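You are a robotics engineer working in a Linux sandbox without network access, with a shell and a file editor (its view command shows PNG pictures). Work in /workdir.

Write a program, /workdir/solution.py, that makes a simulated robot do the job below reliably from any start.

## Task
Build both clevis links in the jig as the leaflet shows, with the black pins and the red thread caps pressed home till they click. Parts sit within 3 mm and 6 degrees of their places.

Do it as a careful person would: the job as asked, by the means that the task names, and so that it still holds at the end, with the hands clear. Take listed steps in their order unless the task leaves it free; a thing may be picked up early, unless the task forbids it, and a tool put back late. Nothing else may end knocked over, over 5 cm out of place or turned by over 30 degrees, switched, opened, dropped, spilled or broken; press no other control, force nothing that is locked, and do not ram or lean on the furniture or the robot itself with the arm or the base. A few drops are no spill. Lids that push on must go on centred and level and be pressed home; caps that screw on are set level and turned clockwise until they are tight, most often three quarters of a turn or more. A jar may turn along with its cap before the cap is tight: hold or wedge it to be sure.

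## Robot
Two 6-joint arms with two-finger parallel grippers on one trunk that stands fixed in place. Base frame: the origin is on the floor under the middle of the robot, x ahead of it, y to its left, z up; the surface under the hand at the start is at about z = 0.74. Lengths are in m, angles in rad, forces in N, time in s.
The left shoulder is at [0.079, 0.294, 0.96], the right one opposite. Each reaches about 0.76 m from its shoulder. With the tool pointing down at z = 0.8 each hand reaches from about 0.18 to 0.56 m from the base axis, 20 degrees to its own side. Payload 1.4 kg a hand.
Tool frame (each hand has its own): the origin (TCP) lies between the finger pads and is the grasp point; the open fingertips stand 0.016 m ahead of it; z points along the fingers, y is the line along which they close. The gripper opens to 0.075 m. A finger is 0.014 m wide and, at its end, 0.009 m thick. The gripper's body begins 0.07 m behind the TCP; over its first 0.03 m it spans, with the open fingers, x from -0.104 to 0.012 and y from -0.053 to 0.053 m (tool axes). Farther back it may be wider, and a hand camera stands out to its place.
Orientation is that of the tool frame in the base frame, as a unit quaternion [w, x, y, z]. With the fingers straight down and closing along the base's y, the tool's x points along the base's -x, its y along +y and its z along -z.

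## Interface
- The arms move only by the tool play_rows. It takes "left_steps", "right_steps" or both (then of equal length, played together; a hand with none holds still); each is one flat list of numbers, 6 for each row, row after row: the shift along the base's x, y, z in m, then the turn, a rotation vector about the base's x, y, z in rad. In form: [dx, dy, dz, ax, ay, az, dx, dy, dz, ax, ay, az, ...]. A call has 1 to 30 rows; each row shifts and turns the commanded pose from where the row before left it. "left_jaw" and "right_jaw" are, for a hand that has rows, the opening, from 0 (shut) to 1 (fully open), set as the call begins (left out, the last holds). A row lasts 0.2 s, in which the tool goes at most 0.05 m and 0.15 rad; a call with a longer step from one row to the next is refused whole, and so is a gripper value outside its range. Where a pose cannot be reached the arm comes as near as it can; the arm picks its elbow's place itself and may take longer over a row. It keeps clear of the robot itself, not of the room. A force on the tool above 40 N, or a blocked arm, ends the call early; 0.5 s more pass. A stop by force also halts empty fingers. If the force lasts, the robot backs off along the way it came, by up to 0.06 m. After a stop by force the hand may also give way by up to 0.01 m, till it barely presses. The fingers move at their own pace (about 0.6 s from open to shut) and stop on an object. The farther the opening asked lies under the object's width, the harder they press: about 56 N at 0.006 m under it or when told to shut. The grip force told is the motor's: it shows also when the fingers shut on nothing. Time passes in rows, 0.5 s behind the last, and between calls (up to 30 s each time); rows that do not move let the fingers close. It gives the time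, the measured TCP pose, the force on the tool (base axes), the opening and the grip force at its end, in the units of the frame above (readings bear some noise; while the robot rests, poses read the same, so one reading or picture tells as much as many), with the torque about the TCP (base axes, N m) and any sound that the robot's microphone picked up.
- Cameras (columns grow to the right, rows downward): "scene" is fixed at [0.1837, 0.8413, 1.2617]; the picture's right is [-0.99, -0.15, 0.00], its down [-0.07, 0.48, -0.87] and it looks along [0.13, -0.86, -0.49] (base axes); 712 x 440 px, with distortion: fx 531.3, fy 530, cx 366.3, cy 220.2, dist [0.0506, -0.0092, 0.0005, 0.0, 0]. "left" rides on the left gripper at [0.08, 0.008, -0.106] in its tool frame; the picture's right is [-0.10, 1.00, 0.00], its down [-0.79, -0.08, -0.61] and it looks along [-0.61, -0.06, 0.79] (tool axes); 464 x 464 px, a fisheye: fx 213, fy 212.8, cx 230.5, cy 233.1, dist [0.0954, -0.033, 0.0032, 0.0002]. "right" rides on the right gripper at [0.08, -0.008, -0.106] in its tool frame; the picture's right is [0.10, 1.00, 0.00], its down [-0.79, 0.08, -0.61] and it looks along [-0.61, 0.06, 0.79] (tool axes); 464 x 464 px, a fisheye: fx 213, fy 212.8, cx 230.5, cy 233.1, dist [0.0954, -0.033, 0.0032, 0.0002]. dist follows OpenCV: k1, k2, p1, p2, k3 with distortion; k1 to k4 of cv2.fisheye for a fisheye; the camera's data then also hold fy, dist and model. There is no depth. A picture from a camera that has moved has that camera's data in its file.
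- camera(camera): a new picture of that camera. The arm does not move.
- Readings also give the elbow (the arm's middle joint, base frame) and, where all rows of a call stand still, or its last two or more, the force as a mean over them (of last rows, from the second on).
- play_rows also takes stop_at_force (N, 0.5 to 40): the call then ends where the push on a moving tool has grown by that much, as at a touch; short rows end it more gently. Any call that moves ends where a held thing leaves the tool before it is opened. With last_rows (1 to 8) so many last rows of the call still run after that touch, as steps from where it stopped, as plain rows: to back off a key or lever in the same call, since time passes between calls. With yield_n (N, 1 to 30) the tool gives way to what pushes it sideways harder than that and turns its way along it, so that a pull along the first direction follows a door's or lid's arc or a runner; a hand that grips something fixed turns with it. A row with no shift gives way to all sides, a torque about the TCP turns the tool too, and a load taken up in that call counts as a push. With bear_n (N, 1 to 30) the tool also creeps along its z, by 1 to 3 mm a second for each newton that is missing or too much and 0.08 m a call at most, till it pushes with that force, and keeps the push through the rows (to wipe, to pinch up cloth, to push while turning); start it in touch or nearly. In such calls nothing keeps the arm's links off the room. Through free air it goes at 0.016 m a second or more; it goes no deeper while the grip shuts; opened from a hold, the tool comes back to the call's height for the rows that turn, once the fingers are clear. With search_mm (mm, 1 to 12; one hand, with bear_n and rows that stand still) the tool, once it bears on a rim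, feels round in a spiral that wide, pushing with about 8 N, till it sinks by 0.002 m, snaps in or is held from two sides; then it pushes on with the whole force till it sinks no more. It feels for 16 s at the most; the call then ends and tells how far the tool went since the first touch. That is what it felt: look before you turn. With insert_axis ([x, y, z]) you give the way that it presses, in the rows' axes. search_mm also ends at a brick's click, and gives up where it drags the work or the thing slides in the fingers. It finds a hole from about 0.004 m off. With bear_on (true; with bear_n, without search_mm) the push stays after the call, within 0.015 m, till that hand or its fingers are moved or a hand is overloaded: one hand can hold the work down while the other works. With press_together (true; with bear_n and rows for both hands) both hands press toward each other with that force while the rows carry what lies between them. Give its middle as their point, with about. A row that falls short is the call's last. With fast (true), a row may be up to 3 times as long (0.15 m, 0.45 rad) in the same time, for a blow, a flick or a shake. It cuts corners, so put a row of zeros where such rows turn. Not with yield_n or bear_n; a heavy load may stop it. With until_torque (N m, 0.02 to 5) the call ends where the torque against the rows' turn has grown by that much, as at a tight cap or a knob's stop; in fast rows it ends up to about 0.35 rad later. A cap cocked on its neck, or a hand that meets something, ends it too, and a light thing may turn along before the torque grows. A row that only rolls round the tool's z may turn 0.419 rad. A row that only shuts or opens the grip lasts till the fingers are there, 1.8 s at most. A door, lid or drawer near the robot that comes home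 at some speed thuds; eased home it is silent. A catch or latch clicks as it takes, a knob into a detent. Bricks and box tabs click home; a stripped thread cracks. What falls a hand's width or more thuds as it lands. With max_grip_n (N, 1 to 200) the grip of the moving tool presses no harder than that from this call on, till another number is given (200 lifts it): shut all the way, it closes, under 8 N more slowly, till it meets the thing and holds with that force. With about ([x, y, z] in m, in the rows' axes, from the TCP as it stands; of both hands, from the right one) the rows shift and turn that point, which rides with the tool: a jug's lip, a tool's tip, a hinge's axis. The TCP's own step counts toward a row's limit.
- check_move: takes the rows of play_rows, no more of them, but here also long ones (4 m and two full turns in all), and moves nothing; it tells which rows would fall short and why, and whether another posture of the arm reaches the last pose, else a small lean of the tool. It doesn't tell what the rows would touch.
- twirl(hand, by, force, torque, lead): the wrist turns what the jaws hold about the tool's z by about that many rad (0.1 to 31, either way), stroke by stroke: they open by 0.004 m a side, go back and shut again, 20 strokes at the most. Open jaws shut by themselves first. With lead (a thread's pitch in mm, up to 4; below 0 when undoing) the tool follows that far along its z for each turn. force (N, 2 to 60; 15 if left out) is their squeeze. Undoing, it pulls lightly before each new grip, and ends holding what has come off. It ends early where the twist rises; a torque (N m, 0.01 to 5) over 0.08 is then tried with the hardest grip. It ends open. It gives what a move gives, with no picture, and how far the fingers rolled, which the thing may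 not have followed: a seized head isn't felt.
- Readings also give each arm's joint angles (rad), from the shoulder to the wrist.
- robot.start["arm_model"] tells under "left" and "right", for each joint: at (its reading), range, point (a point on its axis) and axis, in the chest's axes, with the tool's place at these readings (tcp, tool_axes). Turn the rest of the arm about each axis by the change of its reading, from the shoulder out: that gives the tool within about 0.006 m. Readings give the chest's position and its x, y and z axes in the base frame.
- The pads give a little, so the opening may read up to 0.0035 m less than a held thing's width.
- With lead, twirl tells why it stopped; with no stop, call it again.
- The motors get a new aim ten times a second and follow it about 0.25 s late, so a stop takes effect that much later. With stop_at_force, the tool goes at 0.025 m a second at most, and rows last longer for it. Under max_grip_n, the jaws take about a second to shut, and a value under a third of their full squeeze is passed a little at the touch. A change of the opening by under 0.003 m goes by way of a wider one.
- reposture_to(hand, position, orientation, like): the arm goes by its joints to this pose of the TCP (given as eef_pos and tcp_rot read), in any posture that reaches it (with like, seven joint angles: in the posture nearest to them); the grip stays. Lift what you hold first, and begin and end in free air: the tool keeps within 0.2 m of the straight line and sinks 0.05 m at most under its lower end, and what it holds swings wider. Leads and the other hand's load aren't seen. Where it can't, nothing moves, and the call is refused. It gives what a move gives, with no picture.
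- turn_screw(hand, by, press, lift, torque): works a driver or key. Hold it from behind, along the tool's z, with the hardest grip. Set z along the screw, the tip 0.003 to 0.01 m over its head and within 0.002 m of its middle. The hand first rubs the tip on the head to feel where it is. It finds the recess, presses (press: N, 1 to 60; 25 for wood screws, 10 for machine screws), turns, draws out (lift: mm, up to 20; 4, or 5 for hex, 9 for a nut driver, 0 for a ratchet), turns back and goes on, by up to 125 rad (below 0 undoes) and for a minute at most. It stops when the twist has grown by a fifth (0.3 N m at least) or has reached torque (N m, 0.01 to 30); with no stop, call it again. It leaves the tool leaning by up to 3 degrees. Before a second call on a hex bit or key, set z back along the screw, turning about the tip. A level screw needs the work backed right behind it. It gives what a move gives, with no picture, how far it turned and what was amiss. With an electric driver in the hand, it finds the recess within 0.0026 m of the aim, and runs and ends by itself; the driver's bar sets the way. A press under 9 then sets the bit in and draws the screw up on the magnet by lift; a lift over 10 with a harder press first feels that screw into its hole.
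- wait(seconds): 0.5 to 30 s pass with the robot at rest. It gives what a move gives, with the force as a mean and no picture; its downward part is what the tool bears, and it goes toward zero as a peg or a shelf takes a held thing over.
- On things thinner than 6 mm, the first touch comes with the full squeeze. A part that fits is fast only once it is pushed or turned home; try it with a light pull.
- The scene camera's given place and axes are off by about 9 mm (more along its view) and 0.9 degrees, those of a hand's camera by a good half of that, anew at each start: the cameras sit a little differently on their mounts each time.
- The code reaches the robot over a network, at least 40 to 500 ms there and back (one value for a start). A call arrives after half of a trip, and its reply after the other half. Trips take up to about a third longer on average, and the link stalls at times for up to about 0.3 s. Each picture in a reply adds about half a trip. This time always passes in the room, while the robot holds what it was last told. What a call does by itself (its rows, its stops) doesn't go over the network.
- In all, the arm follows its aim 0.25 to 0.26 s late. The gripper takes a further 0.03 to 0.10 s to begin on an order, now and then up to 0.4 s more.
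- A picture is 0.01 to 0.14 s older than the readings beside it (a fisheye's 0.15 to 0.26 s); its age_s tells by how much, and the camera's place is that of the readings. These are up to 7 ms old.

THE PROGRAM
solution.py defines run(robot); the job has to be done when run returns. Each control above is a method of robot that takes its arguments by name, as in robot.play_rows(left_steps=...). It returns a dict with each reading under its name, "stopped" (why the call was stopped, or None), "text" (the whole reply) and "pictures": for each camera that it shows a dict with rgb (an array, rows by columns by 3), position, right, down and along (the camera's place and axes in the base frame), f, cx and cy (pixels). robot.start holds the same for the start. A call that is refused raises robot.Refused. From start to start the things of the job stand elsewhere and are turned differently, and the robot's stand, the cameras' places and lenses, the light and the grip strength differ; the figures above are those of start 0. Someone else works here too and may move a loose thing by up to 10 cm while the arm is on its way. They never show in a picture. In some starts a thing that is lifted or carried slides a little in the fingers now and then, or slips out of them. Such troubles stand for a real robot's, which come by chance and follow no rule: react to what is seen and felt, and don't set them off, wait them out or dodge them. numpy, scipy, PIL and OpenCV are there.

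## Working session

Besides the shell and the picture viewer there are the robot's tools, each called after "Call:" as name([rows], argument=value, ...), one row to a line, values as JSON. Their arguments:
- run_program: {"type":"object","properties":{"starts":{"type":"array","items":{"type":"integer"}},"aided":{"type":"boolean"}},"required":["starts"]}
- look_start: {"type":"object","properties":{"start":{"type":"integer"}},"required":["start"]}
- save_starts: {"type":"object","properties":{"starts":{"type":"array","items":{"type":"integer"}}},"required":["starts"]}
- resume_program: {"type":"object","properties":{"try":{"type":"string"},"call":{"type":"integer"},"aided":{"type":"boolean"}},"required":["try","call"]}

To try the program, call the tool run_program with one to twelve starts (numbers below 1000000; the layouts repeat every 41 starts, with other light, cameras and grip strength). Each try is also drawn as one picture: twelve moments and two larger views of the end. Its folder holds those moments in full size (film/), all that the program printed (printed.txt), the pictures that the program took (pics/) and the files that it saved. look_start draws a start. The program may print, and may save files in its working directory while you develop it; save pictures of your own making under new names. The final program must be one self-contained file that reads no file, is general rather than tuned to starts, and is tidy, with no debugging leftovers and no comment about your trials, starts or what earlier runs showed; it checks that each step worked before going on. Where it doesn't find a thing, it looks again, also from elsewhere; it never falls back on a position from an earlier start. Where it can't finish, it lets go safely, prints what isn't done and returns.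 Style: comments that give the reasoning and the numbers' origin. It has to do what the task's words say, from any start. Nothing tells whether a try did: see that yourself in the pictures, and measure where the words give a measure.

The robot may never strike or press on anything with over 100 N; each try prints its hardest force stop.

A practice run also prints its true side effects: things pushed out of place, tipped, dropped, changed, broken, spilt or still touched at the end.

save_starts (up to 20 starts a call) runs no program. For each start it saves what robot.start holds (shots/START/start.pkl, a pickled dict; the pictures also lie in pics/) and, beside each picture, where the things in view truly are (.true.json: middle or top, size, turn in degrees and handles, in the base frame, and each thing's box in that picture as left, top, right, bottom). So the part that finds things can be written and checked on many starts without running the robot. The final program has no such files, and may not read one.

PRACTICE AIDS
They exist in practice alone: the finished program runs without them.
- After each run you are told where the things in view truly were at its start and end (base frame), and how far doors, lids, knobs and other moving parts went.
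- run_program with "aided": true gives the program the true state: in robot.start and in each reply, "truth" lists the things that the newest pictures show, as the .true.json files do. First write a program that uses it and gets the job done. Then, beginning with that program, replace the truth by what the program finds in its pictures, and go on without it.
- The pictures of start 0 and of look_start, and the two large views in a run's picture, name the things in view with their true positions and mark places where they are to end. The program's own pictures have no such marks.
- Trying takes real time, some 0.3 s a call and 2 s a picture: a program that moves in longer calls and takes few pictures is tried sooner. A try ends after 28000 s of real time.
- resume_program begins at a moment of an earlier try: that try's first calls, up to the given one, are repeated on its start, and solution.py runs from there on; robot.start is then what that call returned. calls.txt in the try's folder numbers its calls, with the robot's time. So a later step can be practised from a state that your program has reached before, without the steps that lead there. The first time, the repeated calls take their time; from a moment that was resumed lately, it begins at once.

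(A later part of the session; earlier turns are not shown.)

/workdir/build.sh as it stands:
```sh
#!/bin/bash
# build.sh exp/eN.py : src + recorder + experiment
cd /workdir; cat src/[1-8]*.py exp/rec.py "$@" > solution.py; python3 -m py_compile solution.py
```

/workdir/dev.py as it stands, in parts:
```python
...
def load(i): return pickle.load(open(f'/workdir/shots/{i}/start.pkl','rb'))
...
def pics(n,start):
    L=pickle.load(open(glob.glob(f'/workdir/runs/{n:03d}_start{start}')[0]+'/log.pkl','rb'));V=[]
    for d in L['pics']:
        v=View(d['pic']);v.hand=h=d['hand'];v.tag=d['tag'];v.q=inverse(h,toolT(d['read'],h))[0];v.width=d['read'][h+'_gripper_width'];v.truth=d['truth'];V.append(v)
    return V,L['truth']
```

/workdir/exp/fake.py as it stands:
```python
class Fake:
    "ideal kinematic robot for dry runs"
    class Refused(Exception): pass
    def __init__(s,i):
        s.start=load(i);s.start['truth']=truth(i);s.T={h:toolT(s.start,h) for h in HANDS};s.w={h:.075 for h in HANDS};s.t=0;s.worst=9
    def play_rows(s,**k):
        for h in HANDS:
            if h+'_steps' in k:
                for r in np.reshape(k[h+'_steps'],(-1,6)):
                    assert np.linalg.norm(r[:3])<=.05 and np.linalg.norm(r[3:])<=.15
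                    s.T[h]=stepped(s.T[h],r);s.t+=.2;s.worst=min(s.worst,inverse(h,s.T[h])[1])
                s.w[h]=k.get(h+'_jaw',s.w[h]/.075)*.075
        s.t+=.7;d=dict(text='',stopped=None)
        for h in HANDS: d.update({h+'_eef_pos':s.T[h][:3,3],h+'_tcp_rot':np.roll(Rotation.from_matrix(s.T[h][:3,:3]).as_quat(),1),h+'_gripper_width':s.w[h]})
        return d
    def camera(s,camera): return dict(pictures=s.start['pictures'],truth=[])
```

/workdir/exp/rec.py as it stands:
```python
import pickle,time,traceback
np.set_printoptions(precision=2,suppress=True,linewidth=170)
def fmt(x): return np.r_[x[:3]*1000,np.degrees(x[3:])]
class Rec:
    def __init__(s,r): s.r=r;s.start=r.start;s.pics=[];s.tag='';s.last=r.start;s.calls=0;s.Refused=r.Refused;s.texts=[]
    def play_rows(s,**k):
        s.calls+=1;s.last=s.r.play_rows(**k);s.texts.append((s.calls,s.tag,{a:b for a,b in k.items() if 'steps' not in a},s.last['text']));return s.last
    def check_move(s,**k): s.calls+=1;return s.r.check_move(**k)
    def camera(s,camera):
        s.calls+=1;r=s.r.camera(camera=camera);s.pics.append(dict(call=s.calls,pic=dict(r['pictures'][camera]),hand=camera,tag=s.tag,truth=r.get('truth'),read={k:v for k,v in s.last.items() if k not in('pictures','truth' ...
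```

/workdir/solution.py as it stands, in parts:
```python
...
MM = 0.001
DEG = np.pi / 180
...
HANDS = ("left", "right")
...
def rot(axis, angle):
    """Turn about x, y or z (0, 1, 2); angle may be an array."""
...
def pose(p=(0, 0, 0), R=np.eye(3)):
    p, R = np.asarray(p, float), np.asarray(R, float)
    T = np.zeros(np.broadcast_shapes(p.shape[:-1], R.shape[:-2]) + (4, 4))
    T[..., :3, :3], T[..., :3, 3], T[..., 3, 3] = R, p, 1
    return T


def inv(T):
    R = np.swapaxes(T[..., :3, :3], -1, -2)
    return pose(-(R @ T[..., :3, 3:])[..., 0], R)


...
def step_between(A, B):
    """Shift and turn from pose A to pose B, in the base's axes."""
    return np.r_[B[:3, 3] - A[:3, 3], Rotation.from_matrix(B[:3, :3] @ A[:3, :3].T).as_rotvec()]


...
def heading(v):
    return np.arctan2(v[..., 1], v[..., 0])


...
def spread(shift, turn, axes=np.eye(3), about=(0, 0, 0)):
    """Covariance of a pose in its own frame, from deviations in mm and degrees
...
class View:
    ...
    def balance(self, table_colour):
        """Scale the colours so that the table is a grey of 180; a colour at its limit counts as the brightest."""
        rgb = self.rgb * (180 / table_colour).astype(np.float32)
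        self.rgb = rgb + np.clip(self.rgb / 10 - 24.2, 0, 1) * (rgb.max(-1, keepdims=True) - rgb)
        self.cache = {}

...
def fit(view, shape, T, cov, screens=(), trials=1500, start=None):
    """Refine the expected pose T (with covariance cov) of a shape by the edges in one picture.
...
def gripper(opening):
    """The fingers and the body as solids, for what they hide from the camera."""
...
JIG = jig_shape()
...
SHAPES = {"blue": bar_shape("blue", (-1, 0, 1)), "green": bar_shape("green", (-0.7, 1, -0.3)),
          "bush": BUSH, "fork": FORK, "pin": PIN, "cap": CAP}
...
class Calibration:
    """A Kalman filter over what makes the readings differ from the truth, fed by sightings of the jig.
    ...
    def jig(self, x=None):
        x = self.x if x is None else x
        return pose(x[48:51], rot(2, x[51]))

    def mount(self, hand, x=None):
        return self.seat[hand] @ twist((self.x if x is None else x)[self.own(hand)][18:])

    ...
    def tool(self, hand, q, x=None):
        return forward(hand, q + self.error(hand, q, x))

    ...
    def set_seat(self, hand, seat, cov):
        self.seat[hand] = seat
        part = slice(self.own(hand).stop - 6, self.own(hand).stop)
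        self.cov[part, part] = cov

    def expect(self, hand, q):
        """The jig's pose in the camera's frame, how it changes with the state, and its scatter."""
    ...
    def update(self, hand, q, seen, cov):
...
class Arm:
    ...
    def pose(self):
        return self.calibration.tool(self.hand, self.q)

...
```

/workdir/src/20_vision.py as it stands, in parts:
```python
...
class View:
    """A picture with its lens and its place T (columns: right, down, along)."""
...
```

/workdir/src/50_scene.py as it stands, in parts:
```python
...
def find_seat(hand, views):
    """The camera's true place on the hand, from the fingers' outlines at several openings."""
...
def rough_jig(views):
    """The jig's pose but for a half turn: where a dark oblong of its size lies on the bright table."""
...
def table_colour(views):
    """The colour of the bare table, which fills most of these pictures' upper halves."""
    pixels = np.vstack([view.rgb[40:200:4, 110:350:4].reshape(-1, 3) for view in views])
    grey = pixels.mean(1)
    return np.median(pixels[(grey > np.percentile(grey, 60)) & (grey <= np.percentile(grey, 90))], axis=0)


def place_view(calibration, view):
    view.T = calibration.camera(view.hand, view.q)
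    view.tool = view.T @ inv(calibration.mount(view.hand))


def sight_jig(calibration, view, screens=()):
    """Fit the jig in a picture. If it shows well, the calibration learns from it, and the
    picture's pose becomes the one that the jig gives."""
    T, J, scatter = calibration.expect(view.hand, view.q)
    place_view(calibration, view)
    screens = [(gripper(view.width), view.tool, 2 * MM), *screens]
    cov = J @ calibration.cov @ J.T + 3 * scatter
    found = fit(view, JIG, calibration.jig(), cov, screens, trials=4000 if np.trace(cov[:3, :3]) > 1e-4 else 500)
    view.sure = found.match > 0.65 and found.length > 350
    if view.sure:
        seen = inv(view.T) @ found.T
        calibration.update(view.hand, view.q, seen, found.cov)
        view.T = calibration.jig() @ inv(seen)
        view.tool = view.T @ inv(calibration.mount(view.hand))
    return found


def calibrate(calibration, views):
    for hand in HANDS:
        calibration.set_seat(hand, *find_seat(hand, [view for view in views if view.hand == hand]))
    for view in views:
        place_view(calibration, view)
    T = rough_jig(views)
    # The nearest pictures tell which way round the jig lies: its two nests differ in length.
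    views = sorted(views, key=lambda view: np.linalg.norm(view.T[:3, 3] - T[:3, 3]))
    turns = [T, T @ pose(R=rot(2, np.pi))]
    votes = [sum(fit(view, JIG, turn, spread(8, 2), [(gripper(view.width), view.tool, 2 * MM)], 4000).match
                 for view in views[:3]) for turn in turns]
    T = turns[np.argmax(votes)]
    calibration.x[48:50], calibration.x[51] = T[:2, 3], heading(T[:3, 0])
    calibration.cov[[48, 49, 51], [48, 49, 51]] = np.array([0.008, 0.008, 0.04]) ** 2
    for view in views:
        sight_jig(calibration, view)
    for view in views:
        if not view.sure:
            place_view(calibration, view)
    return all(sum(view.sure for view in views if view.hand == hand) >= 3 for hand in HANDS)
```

Call:
run_program(starts=[3,4,7,8,11,12,14,16,19,20,27,28], aided=true)

```text
start 3: the program ran to its end; ended at 47 s after 32 calls; force stops 0; side effects: none; picture: runs/012_start3/film.png
truly, at the start (base frame, m): blue link bar middle [0.537, 0.057, 0.745], turned -58.0 degrees; bronze bush middle [0.439, -0.2, 0.745], turned 27.0 degrees; steel clevis fork middle [0.332, 0.321, 0.752], turned 69.0 degrees; bronze bush middle [0.646, -0.042, 0.745], turned 75.0 degrees; steel clevis fork middle [0.402, 0.312, 0.752], turned 109.0 degrees; green link bar middle [0.636, 0.068, 0.745], turned -90.0 degrees; bronze bush middle [0.435, -0.15, 0.745], turned -61.0 degrees; steel clevis fork middle [0.464, 0.301, 0.752], turned 105.0 degrees; bronze bush middle [0.349, -0.205, 0.745], turned -5.0 degrees; steel clevis fork middle [0.592, 0.235, 0.752], turned 89.0 degrees; black lock pin middle [0.555, -0.065, 0.761], turned -19.0 degrees; red thread cap middle [0.5, -0.13, 0.754], turned -91.0 degrees; black lock pin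 middle [0.757, -0.221, 0.761], turned 70.0 degrees; red thread cap middle [0.499, -0.17, 0.754], turned -91.0 degrees; black lock pin middle [0.427, -0.3, 0.761], turned 176.0 degrees; red thread cap middle [0.498, -0.21, 0.754], turned -91.0 degrees
truly, at the end (base frame, m): blue link bar middle [0.537, 0.057, 0.745], turned -58.0 degrees; bronze bush middle [0.439, -0.2, 0.745], turned 27.0 degrees; steel clevis fork middle [0.332, 0.321, 0.752], turned 69.0 degrees; bronze bush middle [0.646, -0.042, 0.745], turned 75.0 degrees; steel clevis fork middle [0.402, 0.312, 0.752], turned 109.0 degrees; green link bar middle [0.636, 0.068, 0.745], turned -90.0 degrees; bronze bush middle [0.435, -0.15, 0.745], turned -61.0 degrees; steel clevis fork middle [0.464, 0.301, 0.752], turned 105.0 degrees; bronze bush middle [0.349, -0.205, 0.745], turned -5.0 degrees; steel clevis fork middle [0.592, 0.235, 0.752], turned 89.0 degrees; black lock pin middle [0.555, -0.065, 0.761], turned -19.0 degrees; red thread cap middle [0.5, -0.13, 0.754], turned -91.0 degrees; black lock pin middle [0.757, -0.221, 0.761], turned 70.0 degrees; red thread cap middle [0.499, -0.17, 0.754], turned -91.0 degrees; black lock pin middle [0.427, -0.3, 0.761], turned 176.0 degrees; red thread cap middle [0.498, -0.21, 0.754], turned -91.0 degrees
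wall 70.16056561470032

start 4: the program ran to its end; ended at 47 s after 32 calls; force stops 0; side effects: none; picture: runs/012_start4/film.png
truly, at the start (base frame, m): blue link bar middle [0.553, 0.014, 0.745], turned 89.0 degrees; bronze bush middle [0.506, -0.006, 0.745], turned -47.0 degrees; steel clevis fork middle [0.316, 0.271, 0.752], turned 83.0 degrees; bronze bush middle [0.731, -0.31, 0.745], turned 47.0 degrees; steel clevis fork middle [0.435, 0.273, 0.752], turned 111.0 degrees; green link bar middle [0.563, 0.171, 0.745], turned 178.0 degrees; bronze bush middle [0.323, -0.172, 0.745], turned 65.0 degrees; steel clevis fork middle [0.492, 0.245, 0.752], turned 86.0 degrees; bronze bush middle [0.292, -0.125, 0.745], turned 28.0 degrees; steel clevis fork middle [0.589, 0.279, 0.752], turned 48.0 degrees; black lock pin middle [0.664, 0.248, 0.761], turned 101.0 degrees; red thread cap middle [0.504, -0.125, 0.754], turned -80.0 degrees; black lock pin middle [0.613, 0.128, 0.761], turned 39.0 degrees; red thread cap middle [0.512, -0.164, 0.754], turned -80.0 degrees; black lock pin middle [0.629, -0.02, 0.761], turned -141.0 degrees; red thread cap middle [0.519, -0.204, 0.754], turned -80.0 degrees
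truly, at the end (base frame, m): blue link bar middle [0.553, 0.014, 0.745], turned 89.0 degrees; bronze bush middle [0.506, -0.006, 0.745], turned -47.0 degrees; steel clevis fork middle [0.316, 0.271, 0.752], turned 83.0 degrees; bronze bush middle [0.731, -0.31, 0.745], turned 47.0 degrees; steel clevis fork middle [0.435, 0.273, 0.752], turned 111.0 degrees; green link bar middle [0.563, 0.171, 0.745], turned 178.0 degrees; bronze bush middle [0.323, -0.172, 0.745], turned 65.0 degrees; steel clevis fork middle [0.492, 0.245, 0.752], turned 86.0 degrees; bronze bush middle [0.292, -0.125, 0.745], turned 28.0 degrees; steel clevis fork middle [0.589, 0.279, 0.752], turned 48.0 degrees; black lock pin middle [0.664, 0.248, 0.761], turned 101.0 degrees; red thread cap middle [0.504, -0.125, 0.754], turned -80.0 degrees; black lock pin middle [0.613, 0.128, 0.761], turned 39.0 degrees; red thread cap middle [0.512, -0.164, 0.754], turned -80.0 degrees; black lock pin middle [0.629, -0.02, 0.761], turned -141.0 degrees; red thread cap middle [0.519, -0.204, 0.754], turned -80.0 degrees
wall 78.03261375427246

start 7: the program ran to its end; ended at 46 s after 32 calls; force stops 0; side effects: none; picture: runs/012_start7/film.png
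truly, at the start (base frame, m): blue link bar middle [0.5, -0.053, 0.745], turned -87.0 degrees; bronze bush middle [0.373, -0.239, 0.745], turned -162.0 degrees; steel clevis fork middle [0.251, 0.204, 0.752], turned 99.0 degrees; bronze bush middle [0.484, -0.391, 0.745], turned -144.0 degrees; steel clevis fork middle [0.487, 0.121, 0.752], turned 76.0 degrees; green link bar middle [0.555, 0.222, 0.745], turned -93.0 degrees; bronze bush middle [0.548, 0.083, 0.745], turned 111.0 degrees; steel clevis fork middle [0.311, 0.278, 0.752], turned 79.0 degrees; bronze bush middle [0.53, -0.36, 0.745], turned 52.0 degrees; steel clevis fork middle [0.42, 0.311, 0.752], turned 55.0 degrees; black lock pin middle [0.321, -0.37, 0.761], turned -62.0 degrees; red thread cap middle [0.487, -0.18, 0.754], turned -90.0 degrees; black lock pin middle [0.301, -0.186, 0.761], turned -24.0 degrees; red thread cap middle [0.487, -0.22, 0.754], turned -90.0 degrees; black lock pin middle [0.563, 0.002, 0.761], turned 105.0 degrees; red thread cap middle [0.487, -0.26, 0.754], turned -90.0 degrees
truly, at the end (base frame, m): blue link bar middle [0.5, -0.053, 0.745], turned -87.0 degrees; bronze bush middle [0.373, -0.239, 0.745], turned -162.0 degrees; steel clevis fork middle [0.251, 0.204, 0.752], turned 99.0 degrees; bronze bush middle [0.484, -0.391, 0.745], turned -144.0 degrees; steel clevis fork middle [0.487, 0.121, 0.752], turned 76.0 degrees; green link bar middle [0.555, 0.222, 0.745], turned -93.0 degrees; bronze bush middle [0.548, 0.083, 0.745], turned 111.0 degrees; steel clevis fork middle [0.311, 0.278, 0.752], turned 79.0 degrees; bronze bush middle [0.53, -0.36, 0.745], turned 52.0 degrees; steel clevis fork middle [0.42, 0.311, 0.752], turned 55.0 degrees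; black lock pin middle [0.321, -0.37, 0.761], turned -62.0 degrees; red thread cap middle [0.487, -0.18, 0.754], turned -90.0 degrees; black lock pin middle [0.301, -0.186, 0.761], turned -24.0 degrees; red thread cap middle [0.487, -0.22, 0.754], turned -90.0 degrees; black lock pin middle [0.563, 0.002, 0.761], turned 105.0 degrees; red thread cap middle [0.487, -0.26, 0.754], turned -90.0 degrees
wall 79.68214678764343

start 8: the program ran to its end; ended at 50 s after 32 calls; force stops 0; side effects: none; picture: runs/012_start8/film.png
truly, at the start (base frame, m): blue link bar middle [0.252, -0.092, 0.745], turned -43.0 degrees; bronze bush middle [0.484, -0.011, 0.745], turned -100.0 degrees; steel clevis fork middle [0.265, 0.357, 0.752], turned 101.0 degrees; bronze bush middle [0.379, -0.13, 0.745], turned -15.0 degrees; steel clevis fork middle [0.442, 0.225, 0.752], turned 62.0 degrees; green link bar middle [0.475, 0.36, 0.745], turned -84.0 degrees; bronze bush middle [0.563, 0.072, 0.745], turned 45.0 degrees; steel clevis fork middle [0.363, 0.317, 0.752], turned 102.0 degrees; bronze bush middle [0.463, -0.306, 0.745], turned -145.0 degrees; steel clevis fork middle [0.365, 0.41, 0.752], turned 94.0 degrees; black lock pin middle [0.544, -0.252, 0.761], turned 46.0 degrees; red thread cap middle [0.457, -0.068, 0.754], turned -92.0 degrees; black lock pin middle [0.498, 0.051, 0.761], turned 49.0 degrees; red thread cap middle [0.455, -0.108, 0.754], turned -92.0 degrees; black lock pin middle [0.37, -0.31, 0.761], turned 141.0 degrees; red thread cap middle [0.453, -0.148, 0.754], turned -92.0 degrees
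truly, at the end (base frame, m): blue link bar middle [0.252, -0.092, 0.745], turned -43.0 degrees; bronze bush middle [0.484, -0.011, 0.745], turned -100.0 degrees; steel clevis fork middle [0.265, 0.357, 0.752], turned 101.0 degrees; bronze bush middle [0.379, -0.13, 0.745], turned -15.0 degrees; steel clevis fork middle [0.442, 0.225, 0.752], turned 62.0 degrees; green link bar middle [0.475, 0.36, 0.745], turned -84.0 degrees; bronze bush middle [0.563, 0.072, 0.745], turned 45.0 degrees; steel clevis fork middle [0.363, 0.317, 0.752], turned 102.0 degrees; bronze bush middle [0.463, -0.306, 0.745], turned -145.0 degrees; steel clevis fork middle [0.365, 0.41, 0.752], turned 94.0 degrees; black lock pin middle [0.544, -0.252, 0.761], turned 46.0 degrees; red thread cap middle [0.457, -0.068, 0.754], turned -92.0 degrees; black lock pin middle [0.498, 0.051, 0.761], turned 49.0 degrees; red thread cap middle [0.455, -0.108, 0.754], turned -92.0 degrees; black lock pin middle [0.37, -0.31, 0.761], turned 141.0 degrees; red thread cap middle [0.453, -0.148, 0.754], turned -92.0 degrees
wall 78.3040337562561

start 11: the program ran to its end; ended at 43 s after 32 calls; force stops 0; side effects: none; picture: runs/012_start11/film.png
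truly, at the start (base frame, m): blue link bar middle [0.368, 0.163, 0.745], turned -39.0 degrees; bronze bush middle [0.186, -0.116, 0.745], turned 149.0 degrees; steel clevis fork middle [0.213, 0.294, 0.752], turned 90.0 degrees; bronze bush middle [0.232, -0.335, 0.745], turned 99.0 degrees; steel clevis fork middle [0.259, 0.269, 0.752], turned 96.0 degrees; green link bar middle [0.492, 0.096, 0.745], turned -98.0 degrees; bronze bush middle [0.418, 0.008, 0.745], turned -117.0 degrees; steel clevis fork middle [0.328, 0.289, 0.752], turned 105.0 degrees; bronze bush middle [0.489, -0.33, 0.745], turned -82.0 degrees; steel clevis fork middle [0.499, 0.23, 0.752], turned 60.0 degrees; black lock pin middle [0.324, 0.078, 0.761], turned 63.0 degrees; red thread cap middle [0.368, -0.095, 0.754], turned -77.0 degrees; black lock pin middle [0.368, -0.012, 0.761], turned -17.0 degrees; red thread cap middle [0.377, -0.134, 0.754], turned -77.0 degrees; black lock pin middle [0.365, 0.03, 0.761], turned -96.0 degrees; red thread cap middle [0.386, -0.173, 0.754], turned -77.0 degrees
truly, at the end (base frame, m): blue link bar middle [0.368, 0.163, 0.745], turned -39.0 degrees; bronze bush middle [0.186, -0.116, 0.745], turned 149.0 degrees; steel clevis fork middle [0.213, 0.294, 0.752], turned 90.0 degrees; bronze bush middle [0.232, -0.335, 0.745], turned 99.0 degrees; steel clevis fork middle [0.259, 0.269, 0.752], turned 96.0 degrees; green link bar middle [0.492, 0.096, 0.745], turned -98.0 degrees; bronze bush middle [0.418, 0.008, 0.745], turned -117.0 degrees; steel clevis fork middle [0.328, 0.289, 0.752], turned 105.0 degrees; bronze bush middle [0.489, -0.33, 0.745], turned -82.0 degrees; steel clevis fork middle [0.499, 0.23, 0.752], turned 60.0 degrees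; black lock pin middle [0.324, 0.078, 0.761], turned 63.0 degrees; red thread cap middle [0.368, -0.095, 0.754], turned -77.0 degrees; black lock pin middle [0.368, -0.012, 0.761], turned -17.0 degrees; red thread cap middle [0.377, -0.134, 0.754], turned -77.0 degrees; black lock pin middle [0.365, 0.03, 0.761], turned -96.0 degrees; red thread cap middle [0.386, -0.173, 0.754], turned -77.0 degrees
wall 67.42828798294067

start 12: the program ran to its end; ended at 43 s after 32 calls; force stops 0; side effects: none; picture: runs/012_start12/film.png
truly, at the start (base frame, m): blue link bar middle [0.409, -0.112, 0.745], turned -118.0 degrees; bronze bush middle [0.192, -0.123, 0.745], turned -82.0 degrees; steel clevis fork middle [0.269, 0.184, 0.752], turned 78.0 degrees; bronze bush middle [0.21, -0.286, 0.745], turned -51.0 degrees; steel clevis fork middle [0.336, 0.17, 0.752], turned 102.0 degrees; green link bar middle [0.433, 0.08, 0.745], turned 132.0 degrees; bronze bush middle [0.515, -0.422, 0.745], turned 80.0 degrees; steel clevis fork middle [0.418, 0.197, 0.752], turned 81.0 degrees; bronze bush middle [0.357, -0.347, 0.745], turned 170.0 degrees; steel clevis fork middle [0.474, 0.237, 0.752], turned 95.0 degrees; black lock pin middle [0.257, -0.283, 0.761], turned -85.0 degrees; red thread cap middle [0.413, -0.223, 0.754], turned -90.0 degrees; black lock pin middle [0.509, -0.347, 0.75], turned 91.0 degrees; red thread cap middle [0.413, -0.263, 0.754], turned -90.0 degrees; black lock pin middle [0.242, -0.405, 0.761], turned 12.0 degrees; red thread cap middle [0.413, -0.303, 0.754], turned -90.0 degrees
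truly, at the end (base frame, m): blue link bar middle [0.409, -0.112, 0.745], turned -118.0 degrees; bronze bush middle [0.192, -0.123, 0.745], turned -82.0 degrees; steel clevis fork middle [0.269, 0.184, 0.752], turned 78.0 degrees; bronze bush middle [0.21, -0.286, 0.745], turned -51.0 degrees; steel clevis fork middle [0.336, 0.17, 0.752], turned 102.0 degrees; green link bar middle [0.433, 0.08, 0.745], turned 132.0 degrees; bronze bush middle [0.515, -0.422, 0.745], turned 80.0 degrees; steel clevis fork middle [0.418, 0.197, 0.752], turned 81.0 degrees; bronze bush middle [0.357, -0.347, 0.745], turned 170.0 degrees; steel clevis fork middle [0.474, 0.237, 0.752], turned 95.0 degrees; black lock pin middle [0.257, -0.283, 0.761], turned -85.0 degrees; red thread cap middle [0.413, -0.223, 0.754], turned -90.0 degrees; black lock pin middle [0.509, -0.347, 0.75], turned 91.0 degrees; red thread cap middle [0.413, -0.263, 0.754], turned -90.0 degrees; black lock pin middle [0.242, -0.405, 0.761], turned 12.0 degrees; red thread cap middle [0.413, -0.303, 0.754], turned -90.0 degrees
wall 74.9502260684967

start 14: the program ran to its end; ended at 47 s after 32 calls; force stops 0; side effects: none; picture: runs/012_start14/film.png
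truly, at the start (base frame, m): blue link bar middle [0.354, 0.059, 0.745], turned -88.0 degrees; bronze bush middle [0.194, -0.175, 0.745], turned -2.0 degrees; steel clevis fork middle [0.183, 0.327, 0.752], turned 120.0 degrees; bronze bush middle [0.56, -0.227, 0.745], turned -19.0 degrees; steel clevis fork middle [0.296, 0.261, 0.752], turned 98.0 degrees; green link bar middle [0.463, 0.056, 0.745], turned 80.0 degrees; bronze bush middle [0.318, -0.331, 0.745], turned 149.0 degrees; steel clevis fork middle [0.366, 0.313, 0.752], turned 100.0 degrees; bronze bush middle [0.488, -0.324, 0.745], turned 177.0 degrees; steel clevis fork middle [0.296, 0.377, 0.752], turned 54.0 degrees; black lock pin middle [0.321, -0.223, 0.761], turned 140.0 degrees; red thread cap middle [0.387, -0.13, 0.754], turned -90.0 degrees; black lock pin middle [0.248, -0.129, 0.761], turned 111.0 degrees; red thread cap middle [0.387, -0.17, 0.754], turned -90.0 degrees; black lock pin middle [0.427, -0.073, 0.761], turned -52.0 degrees; red thread cap middle [0.387, -0.21, 0.754], turned -90.0 degrees
truly, at the end (base frame, m): blue link bar middle [0.354, 0.059, 0.745], turned -88.0 degrees; bronze bush middle [0.194, -0.175, 0.745], turned -2.0 degrees; steel clevis fork middle [0.183, 0.327, 0.752], turned 120.0 degrees; bronze bush middle [0.56, -0.227, 0.745], turned -19.0 degrees; steel clevis fork middle [0.296, 0.261, 0.752], turned 98.0 degrees; green link bar middle [0.463, 0.056, 0.745], turned 80.0 degrees; bronze bush middle [0.318, -0.331, 0.745], turned 149.0 degrees; steel clevis fork middle [0.366, 0.313, 0.752], turned 100.0 degrees; bronze bush middle [0.488, -0.324, 0.745], turned 177.0 degrees; steel clevis fork middle [0.296, 0.377, 0.752], turned 54.0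 degrees; black lock pin middle [0.321, -0.223, 0.761], turned 140.0 degrees; red thread cap middle [0.387, -0.13, 0.754], turned -90.0 degrees; black lock pin middle [0.248, -0.129, 0.761], turned 111.0 degrees; red thread cap middle [0.387, -0.17, 0.754], turned -90.0 degrees; black lock pin middle [0.427, -0.073, 0.761], turned -52.0 degrees; red thread cap middle [0.387, -0.21, 0.754], turned -90.0 degrees
wall 71.17263984680176

start 16: the program ran to its end; ended at 52 s after 32 calls; force stops 0; side effects: none; picture: runs/012_start16/film.png
truly, at the start (base frame, m): blue link bar middle [0.523, -0.012, 0.745], turned -74.0 degrees; bronze bush middle [0.37, -0.229, 0.745], turned -146.0 degrees; steel clevis fork middle [0.297, 0.275, 0.752], turned 107.0 degrees; bronze bush middle [0.429, -0.308, 0.745], turned 76.0 degrees; steel clevis fork middle [0.365, 0.197, 0.752], turned 92.0 degrees; green link bar middle [0.546, 0.325, 0.745], turned 121.0 degrees; bronze bush middle [0.601, 0.034, 0.745], turned 78.0 degrees; steel clevis fork middle [0.449, 0.24, 0.752], turned 82.0 degrees; bronze bush middle [0.378, -0.297, 0.745], turned -74.0 degrees; steel clevis fork middle [0.462, 0.133, 0.752], turned 93.0 degrees; black lock pin middle [0.44, 0.007, 0.761], turned 177.0 degrees; red thread cap middle [0.51, -0.134, 0.754], turned -95.0 degrees; black lock pin middle [0.504, -0.237, 0.754], turned 56.0 degrees; red thread cap middle [0.506, -0.174, 0.754], turned -95.0 degrees; black lock pin middle [0.454, -0.06, 0.761], turned -113.0 degrees; red thread cap middle [0.503, -0.213, 0.754], turned -95.0 degrees
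truly, at the end (base frame, m): blue link bar middle [0.523, -0.012, 0.745], turned -74.0 degrees; bronze bush middle [0.37, -0.229, 0.745], turned -146.0 degrees; steel clevis fork middle [0.297, 0.275, 0.752], turned 107.0 degrees; bronze bush middle [0.429, -0.308, 0.745], turned 76.0 degrees; steel clevis fork middle [0.365, 0.197, 0.752], turned 92.0 degrees; green link bar middle [0.546, 0.325, 0.745], turned 121.0 degrees; bronze bush middle [0.601, 0.034, 0.745], turned 78.0 degrees; steel clevis fork middle [0.449, 0.24, 0.752], turned 82.0 degrees; bronze bush middle [0.378, -0.297, 0.745], turned -74.0 degrees; steel clevis fork middle [0.462, 0.133, 0.752], turned 93.0 degrees; black lock pin middle [0.44, 0.007, 0.761], turned 177.0 degrees; red thread cap middle [0.51, -0.134, 0.754], turned -95.0 degrees; black lock pin middle [0.504, -0.237, 0.754], turned 56.0 degrees; red thread cap middle [0.506, -0.174, 0.754], turned -95.0 degrees; black lock pin middle [0.454, -0.06, 0.761], turned -113.0 degrees; red thread cap middle [0.503, -0.213, 0.754], turned -95.0 degrees
wall 81.996511220932

start 19: the program ran to its end; ended at 45 s after 32 calls; force stops 0; side effects: none; picture: runs/012_start19/film.png
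truly, at the start (base frame, m): blue link bar middle [0.563, -0.073, 0.745], turned -3.0 degrees; bronze bush middle [0.332, -0.235, 0.745], turned -154.0 degrees; steel clevis fork middle [0.366, 0.26, 0.752], turned 106.0 degrees; bronze bush middle [0.389, -0.29, 0.745], turned 104.0 degrees; steel clevis fork middle [0.511, 0.15, 0.752], turned 108.0 degrees; green link bar middle [0.612, 0.162, 0.745], turned -101.0 degrees; bronze bush middle [0.526, 0.01, 0.745], turned 106.0 degrees; steel clevis fork middle [0.493, 0.259, 0.752], turned 85.0 degrees; bronze bush middle [0.31, -0.169, 0.745], turned 16.0 degrees; steel clevis fork middle [0.544, 0.268, 0.752], turned 101.0 degrees; black lock pin middle [0.493, -0.166, 0.761], turned -22.0 degrees; red thread cap middle [0.555, -0.236, 0.754], turned -113.0 degrees; black lock pin middle [0.634, 0.05, 0.761], turned -117.0 degrees; red thread cap middle [0.539, -0.273, 0.754], turned -113.0 degrees; black lock pin middle [0.671, -0.035, 0.761], turned -147.0 degrees; red thread cap middle [0.523, -0.31, 0.754], turned -113.0 degrees
truly, at the end (base frame, m): blue link bar middle [0.563, -0.073, 0.745], turned -3.0 degrees; bronze bush middle [0.332, -0.235, 0.745], turned -154.0 degrees; steel clevis fork middle [0.366, 0.26, 0.752], turned 106.0 degrees; bronze bush middle [0.389, -0.29, 0.745], turned 104.0 degrees; steel clevis fork middle [0.511, 0.15, 0.752], turned 108.0 degrees; green link bar middle [0.612, 0.162, 0.745], turned -101.0 degrees; bronze bush middle [0.526, 0.01, 0.745], turned 106.0 degrees; steel clevis fork middle [0.493, 0.259, 0.752], turned 85.0 degrees; bronze bush middle [0.31, -0.169, 0.745], turned 16.0 degrees; steel clevis fork middle [0.544, 0.268, 0.752], turned 101.0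 degrees; black lock pin middle [0.493, -0.166, 0.761], turned -22.0 degrees; red thread cap middle [0.555, -0.236, 0.754], turned -113.0 degrees; black lock pin middle [0.634, 0.05, 0.761], turned -117.0 degrees; red thread cap middle [0.539, -0.273, 0.754], turned -113.0 degrees; black lock pin middle [0.671, -0.035, 0.761], turned -147.0 degrees; red thread cap middle [0.523, -0.31, 0.754], turned -113.0 degrees
wall 74.1889488697052

start 20: the program ran to its end; ended at 42 s after 32 calls; force stops 0; side effects: none; picture: runs/012_start20/film.png
truly, at the start (base frame, m): blue link bar middle [0.451, 0.407, 0.745], turned 20.0 degrees; bronze bush middle [0.553, -0.3, 0.745], turned -39.0 degrees; steel clevis fork middle [0.351, 0.291, 0.752], turned 111.0 degrees; bronze bush middle [0.373, -0.272, 0.745], turned 176.0 degrees; steel clevis fork middle [0.438, 0.274, 0.752], turned 92.0 degrees; green link bar middle [0.634, 0.012, 0.745], turned 91.0 degrees; bronze bush middle [0.664, -0.221, 0.745], turned 132.0 degrees; steel clevis fork middle [0.499, 0.26, 0.752], turned 82.0 degrees; bronze bush middle [0.438, -0.249, 0.745], turned 163.0 degrees; steel clevis fork middle [0.58, 0.198, 0.752], turned 84.0 degrees; black lock pin middle [0.552, 0.123, 0.761], turned 20.0 degrees; red thread cap middle [0.552, -0.108, 0.754], turned -97.0 degrees; black lock pin middle [0.4, -0.176, 0.761], turned 83.0 degrees; red thread cap middle [0.547, -0.148, 0.754], turned -97.0 degrees; black lock pin middle [0.648, -0.035, 0.754], turned -91.0 degrees; red thread cap middle [0.542, -0.187, 0.754], turned -97.0 degrees
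truly, at the end (base frame, m): blue link bar middle [0.451, 0.407, 0.745], turned 20.0 degrees; bronze bush middle [0.553, -0.3, 0.745], turned -39.0 degrees; steel clevis fork middle [0.351, 0.291, 0.752], turned 111.0 degrees; bronze bush middle [0.373, -0.272, 0.745], turned 176.0 degrees; steel clevis fork middle [0.438, 0.274, 0.752], turned 92.0 degrees; green link bar middle [0.634, 0.012, 0.745], turned 91.0 degrees; bronze bush middle [0.664, -0.221, 0.745], turned 132.0 degrees; steel clevis fork middle [0.499, 0.26, 0.752], turned 82.0 degrees; bronze bush middle [0.438, -0.249, 0.745], turned 163.0 degrees; steel clevis fork middle [0.58, 0.198, 0.752], turned 84.0 degrees; black lock pin middle [0.552, 0.123, 0.761], turned 20.0 degrees; red thread cap middle [0.552, -0.108, 0.754], turned -97.0 degrees; black lock pin middle [0.4, -0.176, 0.761], turned 83.0 degrees; red thread cap middle [0.547, -0.148, 0.754], turned -97.0 degrees; black lock pin middle [0.648, -0.035, 0.754], turned -91.0 degrees; red thread cap middle [0.542, -0.187, 0.754], turned -97.0 degrees
wall 67.78044629096985

start 27: the program ran to its end; ended at 49 s after 32 calls; force stops 0; side effects: none; picture: runs/012_start27/film.png
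truly, at the start (base frame, m): blue link bar middle [0.367, 0.173, 0.745], turned -92.0 degrees; bronze bush middle [0.212, -0.335, 0.745], turned -122.0 degrees; steel clevis fork middle [0.196, 0.307, 0.752], turned 100.0 degrees; bronze bush middle [0.188, -0.086, 0.745], turned 81.0 degrees; steel clevis fork middle [0.282, 0.316, 0.752], turned 51.0 degrees; green link bar middle [0.416, 0.03, 0.745], turned -6.0 degrees; bronze bush middle [0.516, 0.051, 0.745], turned -6.0 degrees; steel clevis fork middle [0.35, 0.373, 0.752], turned 82.0 degrees; bronze bush middle [0.268, -0.187, 0.745], turned -141.0 degrees; steel clevis fork middle [0.441, 0.313, 0.752], turned 111.0 degrees; black lock pin middle [0.508, 0.219, 0.761], turned 50.0 degrees; red thread cap middle [0.385, -0.096, 0.754], turned -92.0 degrees; black lock pin middle [0.395, -0.024, 0.761], turned 126.0 degrees; red thread cap middle [0.384, -0.136, 0.754], turned -92.0 degrees; black lock pin middle [0.216, -0.209, 0.761], turned 138.0 degrees; red thread cap middle [0.382, -0.176, 0.754], turned -92.0 degrees
truly, at the end (base frame, m): blue link bar middle [0.367, 0.173, 0.745], turned -92.0 degrees; bronze bush middle [0.212, -0.335, 0.745], turned -122.0 degrees; steel clevis fork middle [0.196, 0.307, 0.752], turned 100.0 degrees; bronze bush middle [0.188, -0.086, 0.745], turned 81.0 degrees; steel clevis fork middle [0.282, 0.316, 0.752], turned 51.0 degrees; green link bar middle [0.416, 0.03, 0.745], turned -6.0 degrees; bronze bush middle [0.516, 0.051, 0.745], turned -6.0 degrees; steel clevis fork middle [0.35, 0.373, 0.752], turned 82.0 degrees; bronze bush middle [0.268, -0.187, 0.745], turned -141.0 degrees; steel clevis fork middle [0.441, 0.313, 0.752], turned 111.0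 degrees; black lock pin middle [0.508, 0.219, 0.761], turned 50.0 degrees; red thread cap middle [0.385, -0.096, 0.754], turned -92.0 degrees; black lock pin middle [0.395, -0.024, 0.761], turned 126.0 degrees; red thread cap middle [0.384, -0.136, 0.754], turned -92.0 degrees; black lock pin middle [0.216, -0.209, 0.761], turned 138.0 degrees; red thread cap middle [0.382, -0.176, 0.754], turned -92.0 degrees
wall 82.55380368232727

start 28: the program ran to its end; ended at 41 s after 32 calls; force stops 0; side effects: none; picture: runs/012_start28/film.png
truly, at the start (base frame, m): blue link bar middle [0.462, 0.2, 0.745], turned -85.0 degrees; bronze bush middle [0.477, -0.29, 0.745], turned -112.0 degrees; steel clevis fork middle [0.29, 0.43, 0.752], turned 85.0 degrees; bronze bush middle [0.378, -0.024, 0.745], turned 34.0 degrees; steel clevis fork middle [0.362, 0.432, 0.752], turned 77.0 degrees; green link bar middle [0.596, 0.159, 0.745], turned -97.0 degrees; bronze bush middle [0.342, -0.289, 0.745], turned 134.0 degrees; steel clevis fork middle [0.569, 0.301, 0.752], turned 100.0 degrees; bronze bush middle [0.425, -0.1, 0.745], turned -12.0 degrees; steel clevis fork middle [0.624, 0.345, 0.752], turned 97.0 degrees; black lock pin middle [0.324, -0.032, 0.761], turned -47.0 degrees; red thread cap middle [0.5, -0.037, 0.754], turned -88.0 degrees; black lock pin middle [0.333, -0.072, 0.761], turned -59.0 degrees; red thread cap middle [0.501, -0.077, 0.754], turned -88.0 degrees; black lock pin middle [0.534, 0.171, 0.761], turned 46.0 degrees; red thread cap middle [0.502, -0.117, 0.754], turned -88.0 degrees
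truly, at the end (base frame, m): blue link bar middle [0.462, 0.2, 0.745], turned -85.0 degrees; bronze bush middle [0.477, -0.29, 0.745], turned -112.0 degrees; steel clevis fork middle [0.29, 0.43, 0.752], turned 85.0 degrees; bronze bush middle [0.378, -0.024, 0.745], turned 34.0 degrees; steel clevis fork middle [0.362, 0.432, 0.752], turned 77.0 degrees; green link bar middle [0.596, 0.159, 0.745], turned -97.0 degrees; bronze bush middle [0.342, -0.289, 0.745], turned 134.0 degrees; steel clevis fork middle [0.569, 0.301, 0.752], turned 100.0 degrees; bronze bush middle [0.425, -0.1, 0.745], turned -12.0 degrees; steel clevis fork middle [0.624, 0.345, 0.752], turned 97.0 degrees; black lock pin middle [0.324, -0.032, 0.761], turned -47.0 degrees; red thread cap middle [0.5, -0.037, 0.754], turned -88.0 degrees; black lock pin middle [0.333, -0.072, 0.761], turned -59.0 degrees; red thread cap middle [0.501, -0.077, 0.754], turned -88.0 degrees; black lock pin middle [0.534, 0.171, 0.761], turned 46.0 degrees; red thread cap middle [0.502, -0.117, 0.754], turned -88.0 degrees
wall 69.9444990158081
```

```bash
cd /workdir
python3 - <<'E'
s=open('/workdir/src/50_scene.py').read()
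a=s.index('def sight_jig');
s=s[:a]+'''def sight_jig(calibration, view, screens=()):
    """Fit the jig in a picture; if it shows well, the calibration learns from it.
    view.jig is then the jig's pose as this picture has it, else None."""
    T, J, scatter = calibration.expect(view.hand, view.q)
    place_view(calibration, view)
    cov = J @ calibration.cov @ J.T + 3 * scatter
    found = fit(view, JIG, calibration.jig(), cov, [view.gripper, *screens],
                trials=4000 if np.trace(cov[:3, :3]) > 1e-4 else 500)
    if found.match > 0.65 and found.length > 350:
        seen = inv(view.T) @ found.T
        calibration.update(view.hand, view.q, seen, found.cov)
        place_view(calibration, view)
        view.jig = view.T @ seen
    return found


def calibrate(calibration, views):
    for hand in HANDS:
        calibration.set_seat(hand, *find_seat(hand, [view for view in views if view.hand == hand]))
    for view in views:
        place_view(calibration, view)
    T = rough_jig(views)
    # The nearest pictures tell which way round the jig lies: its two nests differ in length.
    views = sorted(views, key=lambda view: np.linalg.norm(view.T[:3, 3] - T[:3, 3]))
    turns = [T, T @ pose(R=rot(2, np.pi))]
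    votes = [sum(fit(view, JIG, turn, spread(8, 2), [view.gripper], 4000).match for view in views[:3]) for turn in turns]
    T = turns[np.argmax(votes)]
    calibration.x[48:50], calibration.x[51] = T[:2, 3], heading(T[:3, 0])
    calibration.cov[[48, 49, 51], [48, 49, 51]] = np.array([0.008, 0.008, 0.04]) ** 2
    sightings = {hand: 0 for hand in HANDS}
    for view in views:
        sight_jig(calibration, view)
        sightings[view.hand] += view.jig is not None
    for view in views:
        place_view(calibration, view)
    return min(sightings.values()) >= 3
'''
s=s.replace('''    view.tool = view.T @ inv(calibration.mount(view.hand))


def sight''','''    view.tool, view.jig = calibration.tool(view.hand, view.q), None
    view.gripper = gripper(view.width), view.tool, 2 * MM


def sight''')
open('/workdir/src/50_scene.py','w').write(s)
E
cat > exp/t17.py <<'E'
exec(open('/workdir/dev.py').read())
__name__='x'
def truepose(t):
    y=t['yaw']*DEG;n=t['name'].split()[0];c=np.array(t['centre'])
    if n=='steel': return pose(c,rot(2,y))@pose((-.0225,0,0))
    if n=='red': return pose(c,rot(2,y)@rot(0,np.pi/2))
    return pose(c,rot(2,y))
out={}
for st in (3,4,7,8,11,12,14,16,19,20,27,28):
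    V,tr=pics(12,st);C=Calibration();t=time.time()
    for h in HANDS:
        W=[v for v in V if v.hand==h];c=table_colour(W)
        for v in W: v.balance(c)
    ok=calibrate(C,V);E=[];Z=[]
    for v in V:
        f=fit(v,JIG,C.jig(),spread(2,.5),[v.gripper])
        if f.match>.65 and f.length>350: E.append(fmt(step_between(v.tool,C.jig()@inv(f.T)@v.tool)))
        for t_ in tr:
            n=t_['name'].split()[0]
            if n in('blue','green') and np.linalg.norm(v.T[:2,3]-t_['centre'][:2])<.22:
                T=truepose(t_);f=fit(v,SHAPES[n],T,spread((8,8,5),(.3,.3,2)),[v.gripper],3000)
                if f.match>.8 and f.length>200: Z.append(np.r_[(f.T[:3,3]-np.r_[T[:2,3],.7445])*1e3,np.sqrt(f.cov[2,2])*1e3])
    print(st,ok,len(E),(C.x[48:]*[1e3,1e3,1e3,57.3]).round(1),np.sqrt((np.array(E)**2).mean(0)),'bars',len(Z),np.mean(Z,0).round(1),np.std(Z,0).round(1)[:3])
    for v in V: v.cache={};v.rgb=v.rgb.astype(np.float16)
    out[st]=(V,tr,C)
pickle.dump(out,open('/workdir/exp/data12.pkl','wb'))
E
python3 exp/t17.py; rm exp/data10.pkl
```

```text
numpy/_core/fromnumeric.py:3860: RuntimeWarning: Mean of empty slice.
  return _methods._mean(a, axis=axis, dtype=dtype,
numpy/_core/_methods.py:144: RuntimeWarning: invalid value encountered in scalar divide
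  ret = ret.dtype.type(ret / rcount)
numpy/_core/_methods.py:222: RuntimeWarning: Degrees of freedom <= 0 for slice
  ret = _var(a, axis=axis, dtype=dtype, out=out, ddof=ddof,
numpy/_core/_methods.py:180: RuntimeWarning: invalid value encountered in divide
  arrmean = um.true_divide(arrmean, div, out=arrmean,
numpy/_core/_methods.py:214: RuntimeWarning: invalid value encountered in scalar divide
  ret = ret.dtype.type(ret / rcount)
Traceback (most recent call last):
  File "/workdir/exp/t17.py", line 23, in <module>
    print(st,ok,len(E),(C.x[48:]*[1e3,1e3,1e3,57.3]).round(1),np.sqrt((np.array(E)**2).mean(0)),'bars',len(Z),np.mean(Z,0).round(1),np.std(Z,0).round(1)[:3])
                                                                                                                                    ~~~~~~~~~~~~~~~~~~~~^^^^
IndexError: invalid index to scalar variable.
```

```bash
cd /workdir; sed -i 's/E=\[\];Z=\[\]/E=[];Z=[]/; s/<\.22:/<.3:/; s/f.match>.8 and f.length>200/f.match>.75 and f.length>120/; s/np.mean(Z,0).round(1),np.std(Z,0).round(1)\[:3\])/Z and (np.mean(Z,0).round(1),np.std(Z,0).round(1)[:3]))/' exp/t17.py; python3 exp/t17.py 2>&1 | sed 's/array//g'
```

```text
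3 True 12 [393.   46.7 750.3  -0.3] [0.82 0.58 0.91 0.19 0.19 0.1 ] bars 7 (([-0.5, -4.7, -2.3,  1.3]), ([2. , 1.5, 0.9]))
4 True 14 [391.5  51.2 750.1   0.4] [0.95 0.79 1.45 0.23 0.23 0.11] bars 5 (([-1. ,  1.2, -5.4,  1.6]), ([1.1, 2. , 1.6]))
7 True 12 [355.2  -7.  750.2  -0.9] [1.13 1.16 0.64 0.14 0.22 0.14] bars 4 (([ 14.4, -11.6,  -3.8,   1.5]), ([1.1, 1.8, 1. ]))
8 True 10 [293.5  92.4 749.9  -1.7] [0.35 0.81 0.56 0.23 0.19 0.13] bars 6 (([-8.5, -6.2, -2.4,  1. ]), ([1.8, 1. , 1. ]))
11 True 9 [231.9  51.3 749.4   0.7] [0.48 0.79 0.8  0.21 0.23 0.12] bars 7 (([-13.1,   2. ,  -4.7,   1.3]), ([1.8, 1.2, 2.4]))
12 True 11 [298.7 -54.2 750.3  -0.4] [0.52 0.62 0.6  0.23 0.23 0.14] bars 10 (([ 4.2, -6. , -4.1,  1.2]), ([1.3, 3. , 1.8]))
14 True 9 [238.9  49.5 749.4   0.1] [0.94 0.59 0.49 0.23 0.22 0.11] bars 12 (([-5.3, -0.5, -4.9,  1.5]), ([1.1, 2.1, 2.1]))
16 True 12 [353.   -1.  750.1  -0.4] [0.82 0.84 0.66 0.13 0.18 0.12] bars 4 (([ 7.8, -2.8, -1.8,  1.4]), ([1.8, 1.2, 1.9]))
19 True 13 [389.5  -4.7 750.1  -1.3] [0.98 0.83 1.37 0.18 0.19 0.1 ] bars 4 (([  0.5, -10.1,  -4.3,   1.8]), ([2.6, 2. , 3.2]))
20 True 12 [390.9  46.  750.2  -0.6] [0.97 0.79 0.97 0.2  0.24 0.16] bars 4 (([ 0.1, -4.6, -4.2,  1.6]), ([2.2, 2.2, 1.6]))
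27 True 9 [253.2 103.3 750.3   0.9] [0.7  0.68 1.03 0.31 0.19 0.11] bars 11 (([ 8.9,  5.5, -2.5,  1.1]), ([1.3, 1.1, 1.8]))
28 True 11 [353.6 149.7 750.3   0.5] [0.79 0.58 0.93 0.16 0.19 0.11] bars 6 (([10.7,  0.1, -5.5,  1.7]), ([1.7, 1.1, 2.9]))
```

```bash
cd /workdir; cat >> dev.py <<'E'
KN=dict(steel='fork',bronze='bush',black='pin',red='cap',blue='blue',green='green')
def kindof(t): return KN.get(t['name'].split()[0])
def truepose(t):
    y=t['yaw']*DEG;n=t['name'].split()[0];c=np.array(t['centre'])
    if n=='steel': return pose(c,rot(2,y))@pose((-.0225,0,0))
    if n=='red': return pose(c,rot(2,y)@rot(0,np.pi/2))
    return pose(c,rot(2,y))
def data(name='data12'):
    D=pickle.load(open(f'/workdir/exp/{name}.pkl','rb'))
    for st,(V,tr,C) in D.items():
        W=[]
        for v in V:
            w=View.__new__(View);w.__dict__.update(v.__dict__);w.rgb=v.rgb.astype(np.float32);w.cache={};place_view(C,w);W.append(w)
        yield st,W,tr,C
E
cat > exp/t18.py <<'E'
exec(open('/workdir/dev.py').read())
for st,V,tr,C in data():
    W=[]
    for v in V:
        f=fit(v,JIG,C.jig(),spread(2,.5),[v.gripper])
        if f.match>.65 and f.length>500:
            D=C.jig()@inv(f.T);v.T=D@v.T;v.gripper=(v.gripper[0],D@v.gripper[1],.002);W.append(v)
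    out=[]
    for t in tr:
        n=kindof(t)
        if n in('blue','green','bush','cap') and np.linalg.norm(C.jig()[:2,3]-t['centre'][:2])<.2:
            T=truepose(t);cov=spread((10,10,5),(0,0,2 if n!='bush' else 0),T[:3,:3].T);k=0;zs=[]
            for v in sorted(W,key=lambda v:np.linalg.norm(v.T[:3,3]-T[:3,3])):
                f=fit(v,SHAPES[n],T,cov,[v.gripper],2000)
                if f.match>.75 and f.length>35: T,cov=f.T,f.cov+spread(.1,0);k+=1
            if k>=4: out.append(f'{n[:2]}{k}:{(T[2,3]-C.jig()[2,3])*1e3-dict(blue=4.5,green=4.5,bush=5.5,cap=14.2)[n]:.1f}')
    print(st,len(W),*out)
E
python3 exp/t18.py
```

```text
3 12 bl5:-12.4
4 12
7 10
8 9
11 7
12 10
14 8 bl4:-9.7
16 11
19 12 bl4:-8.7 bu4:-12.2
20 12
27 8
28 10 bu5:-12.9
```

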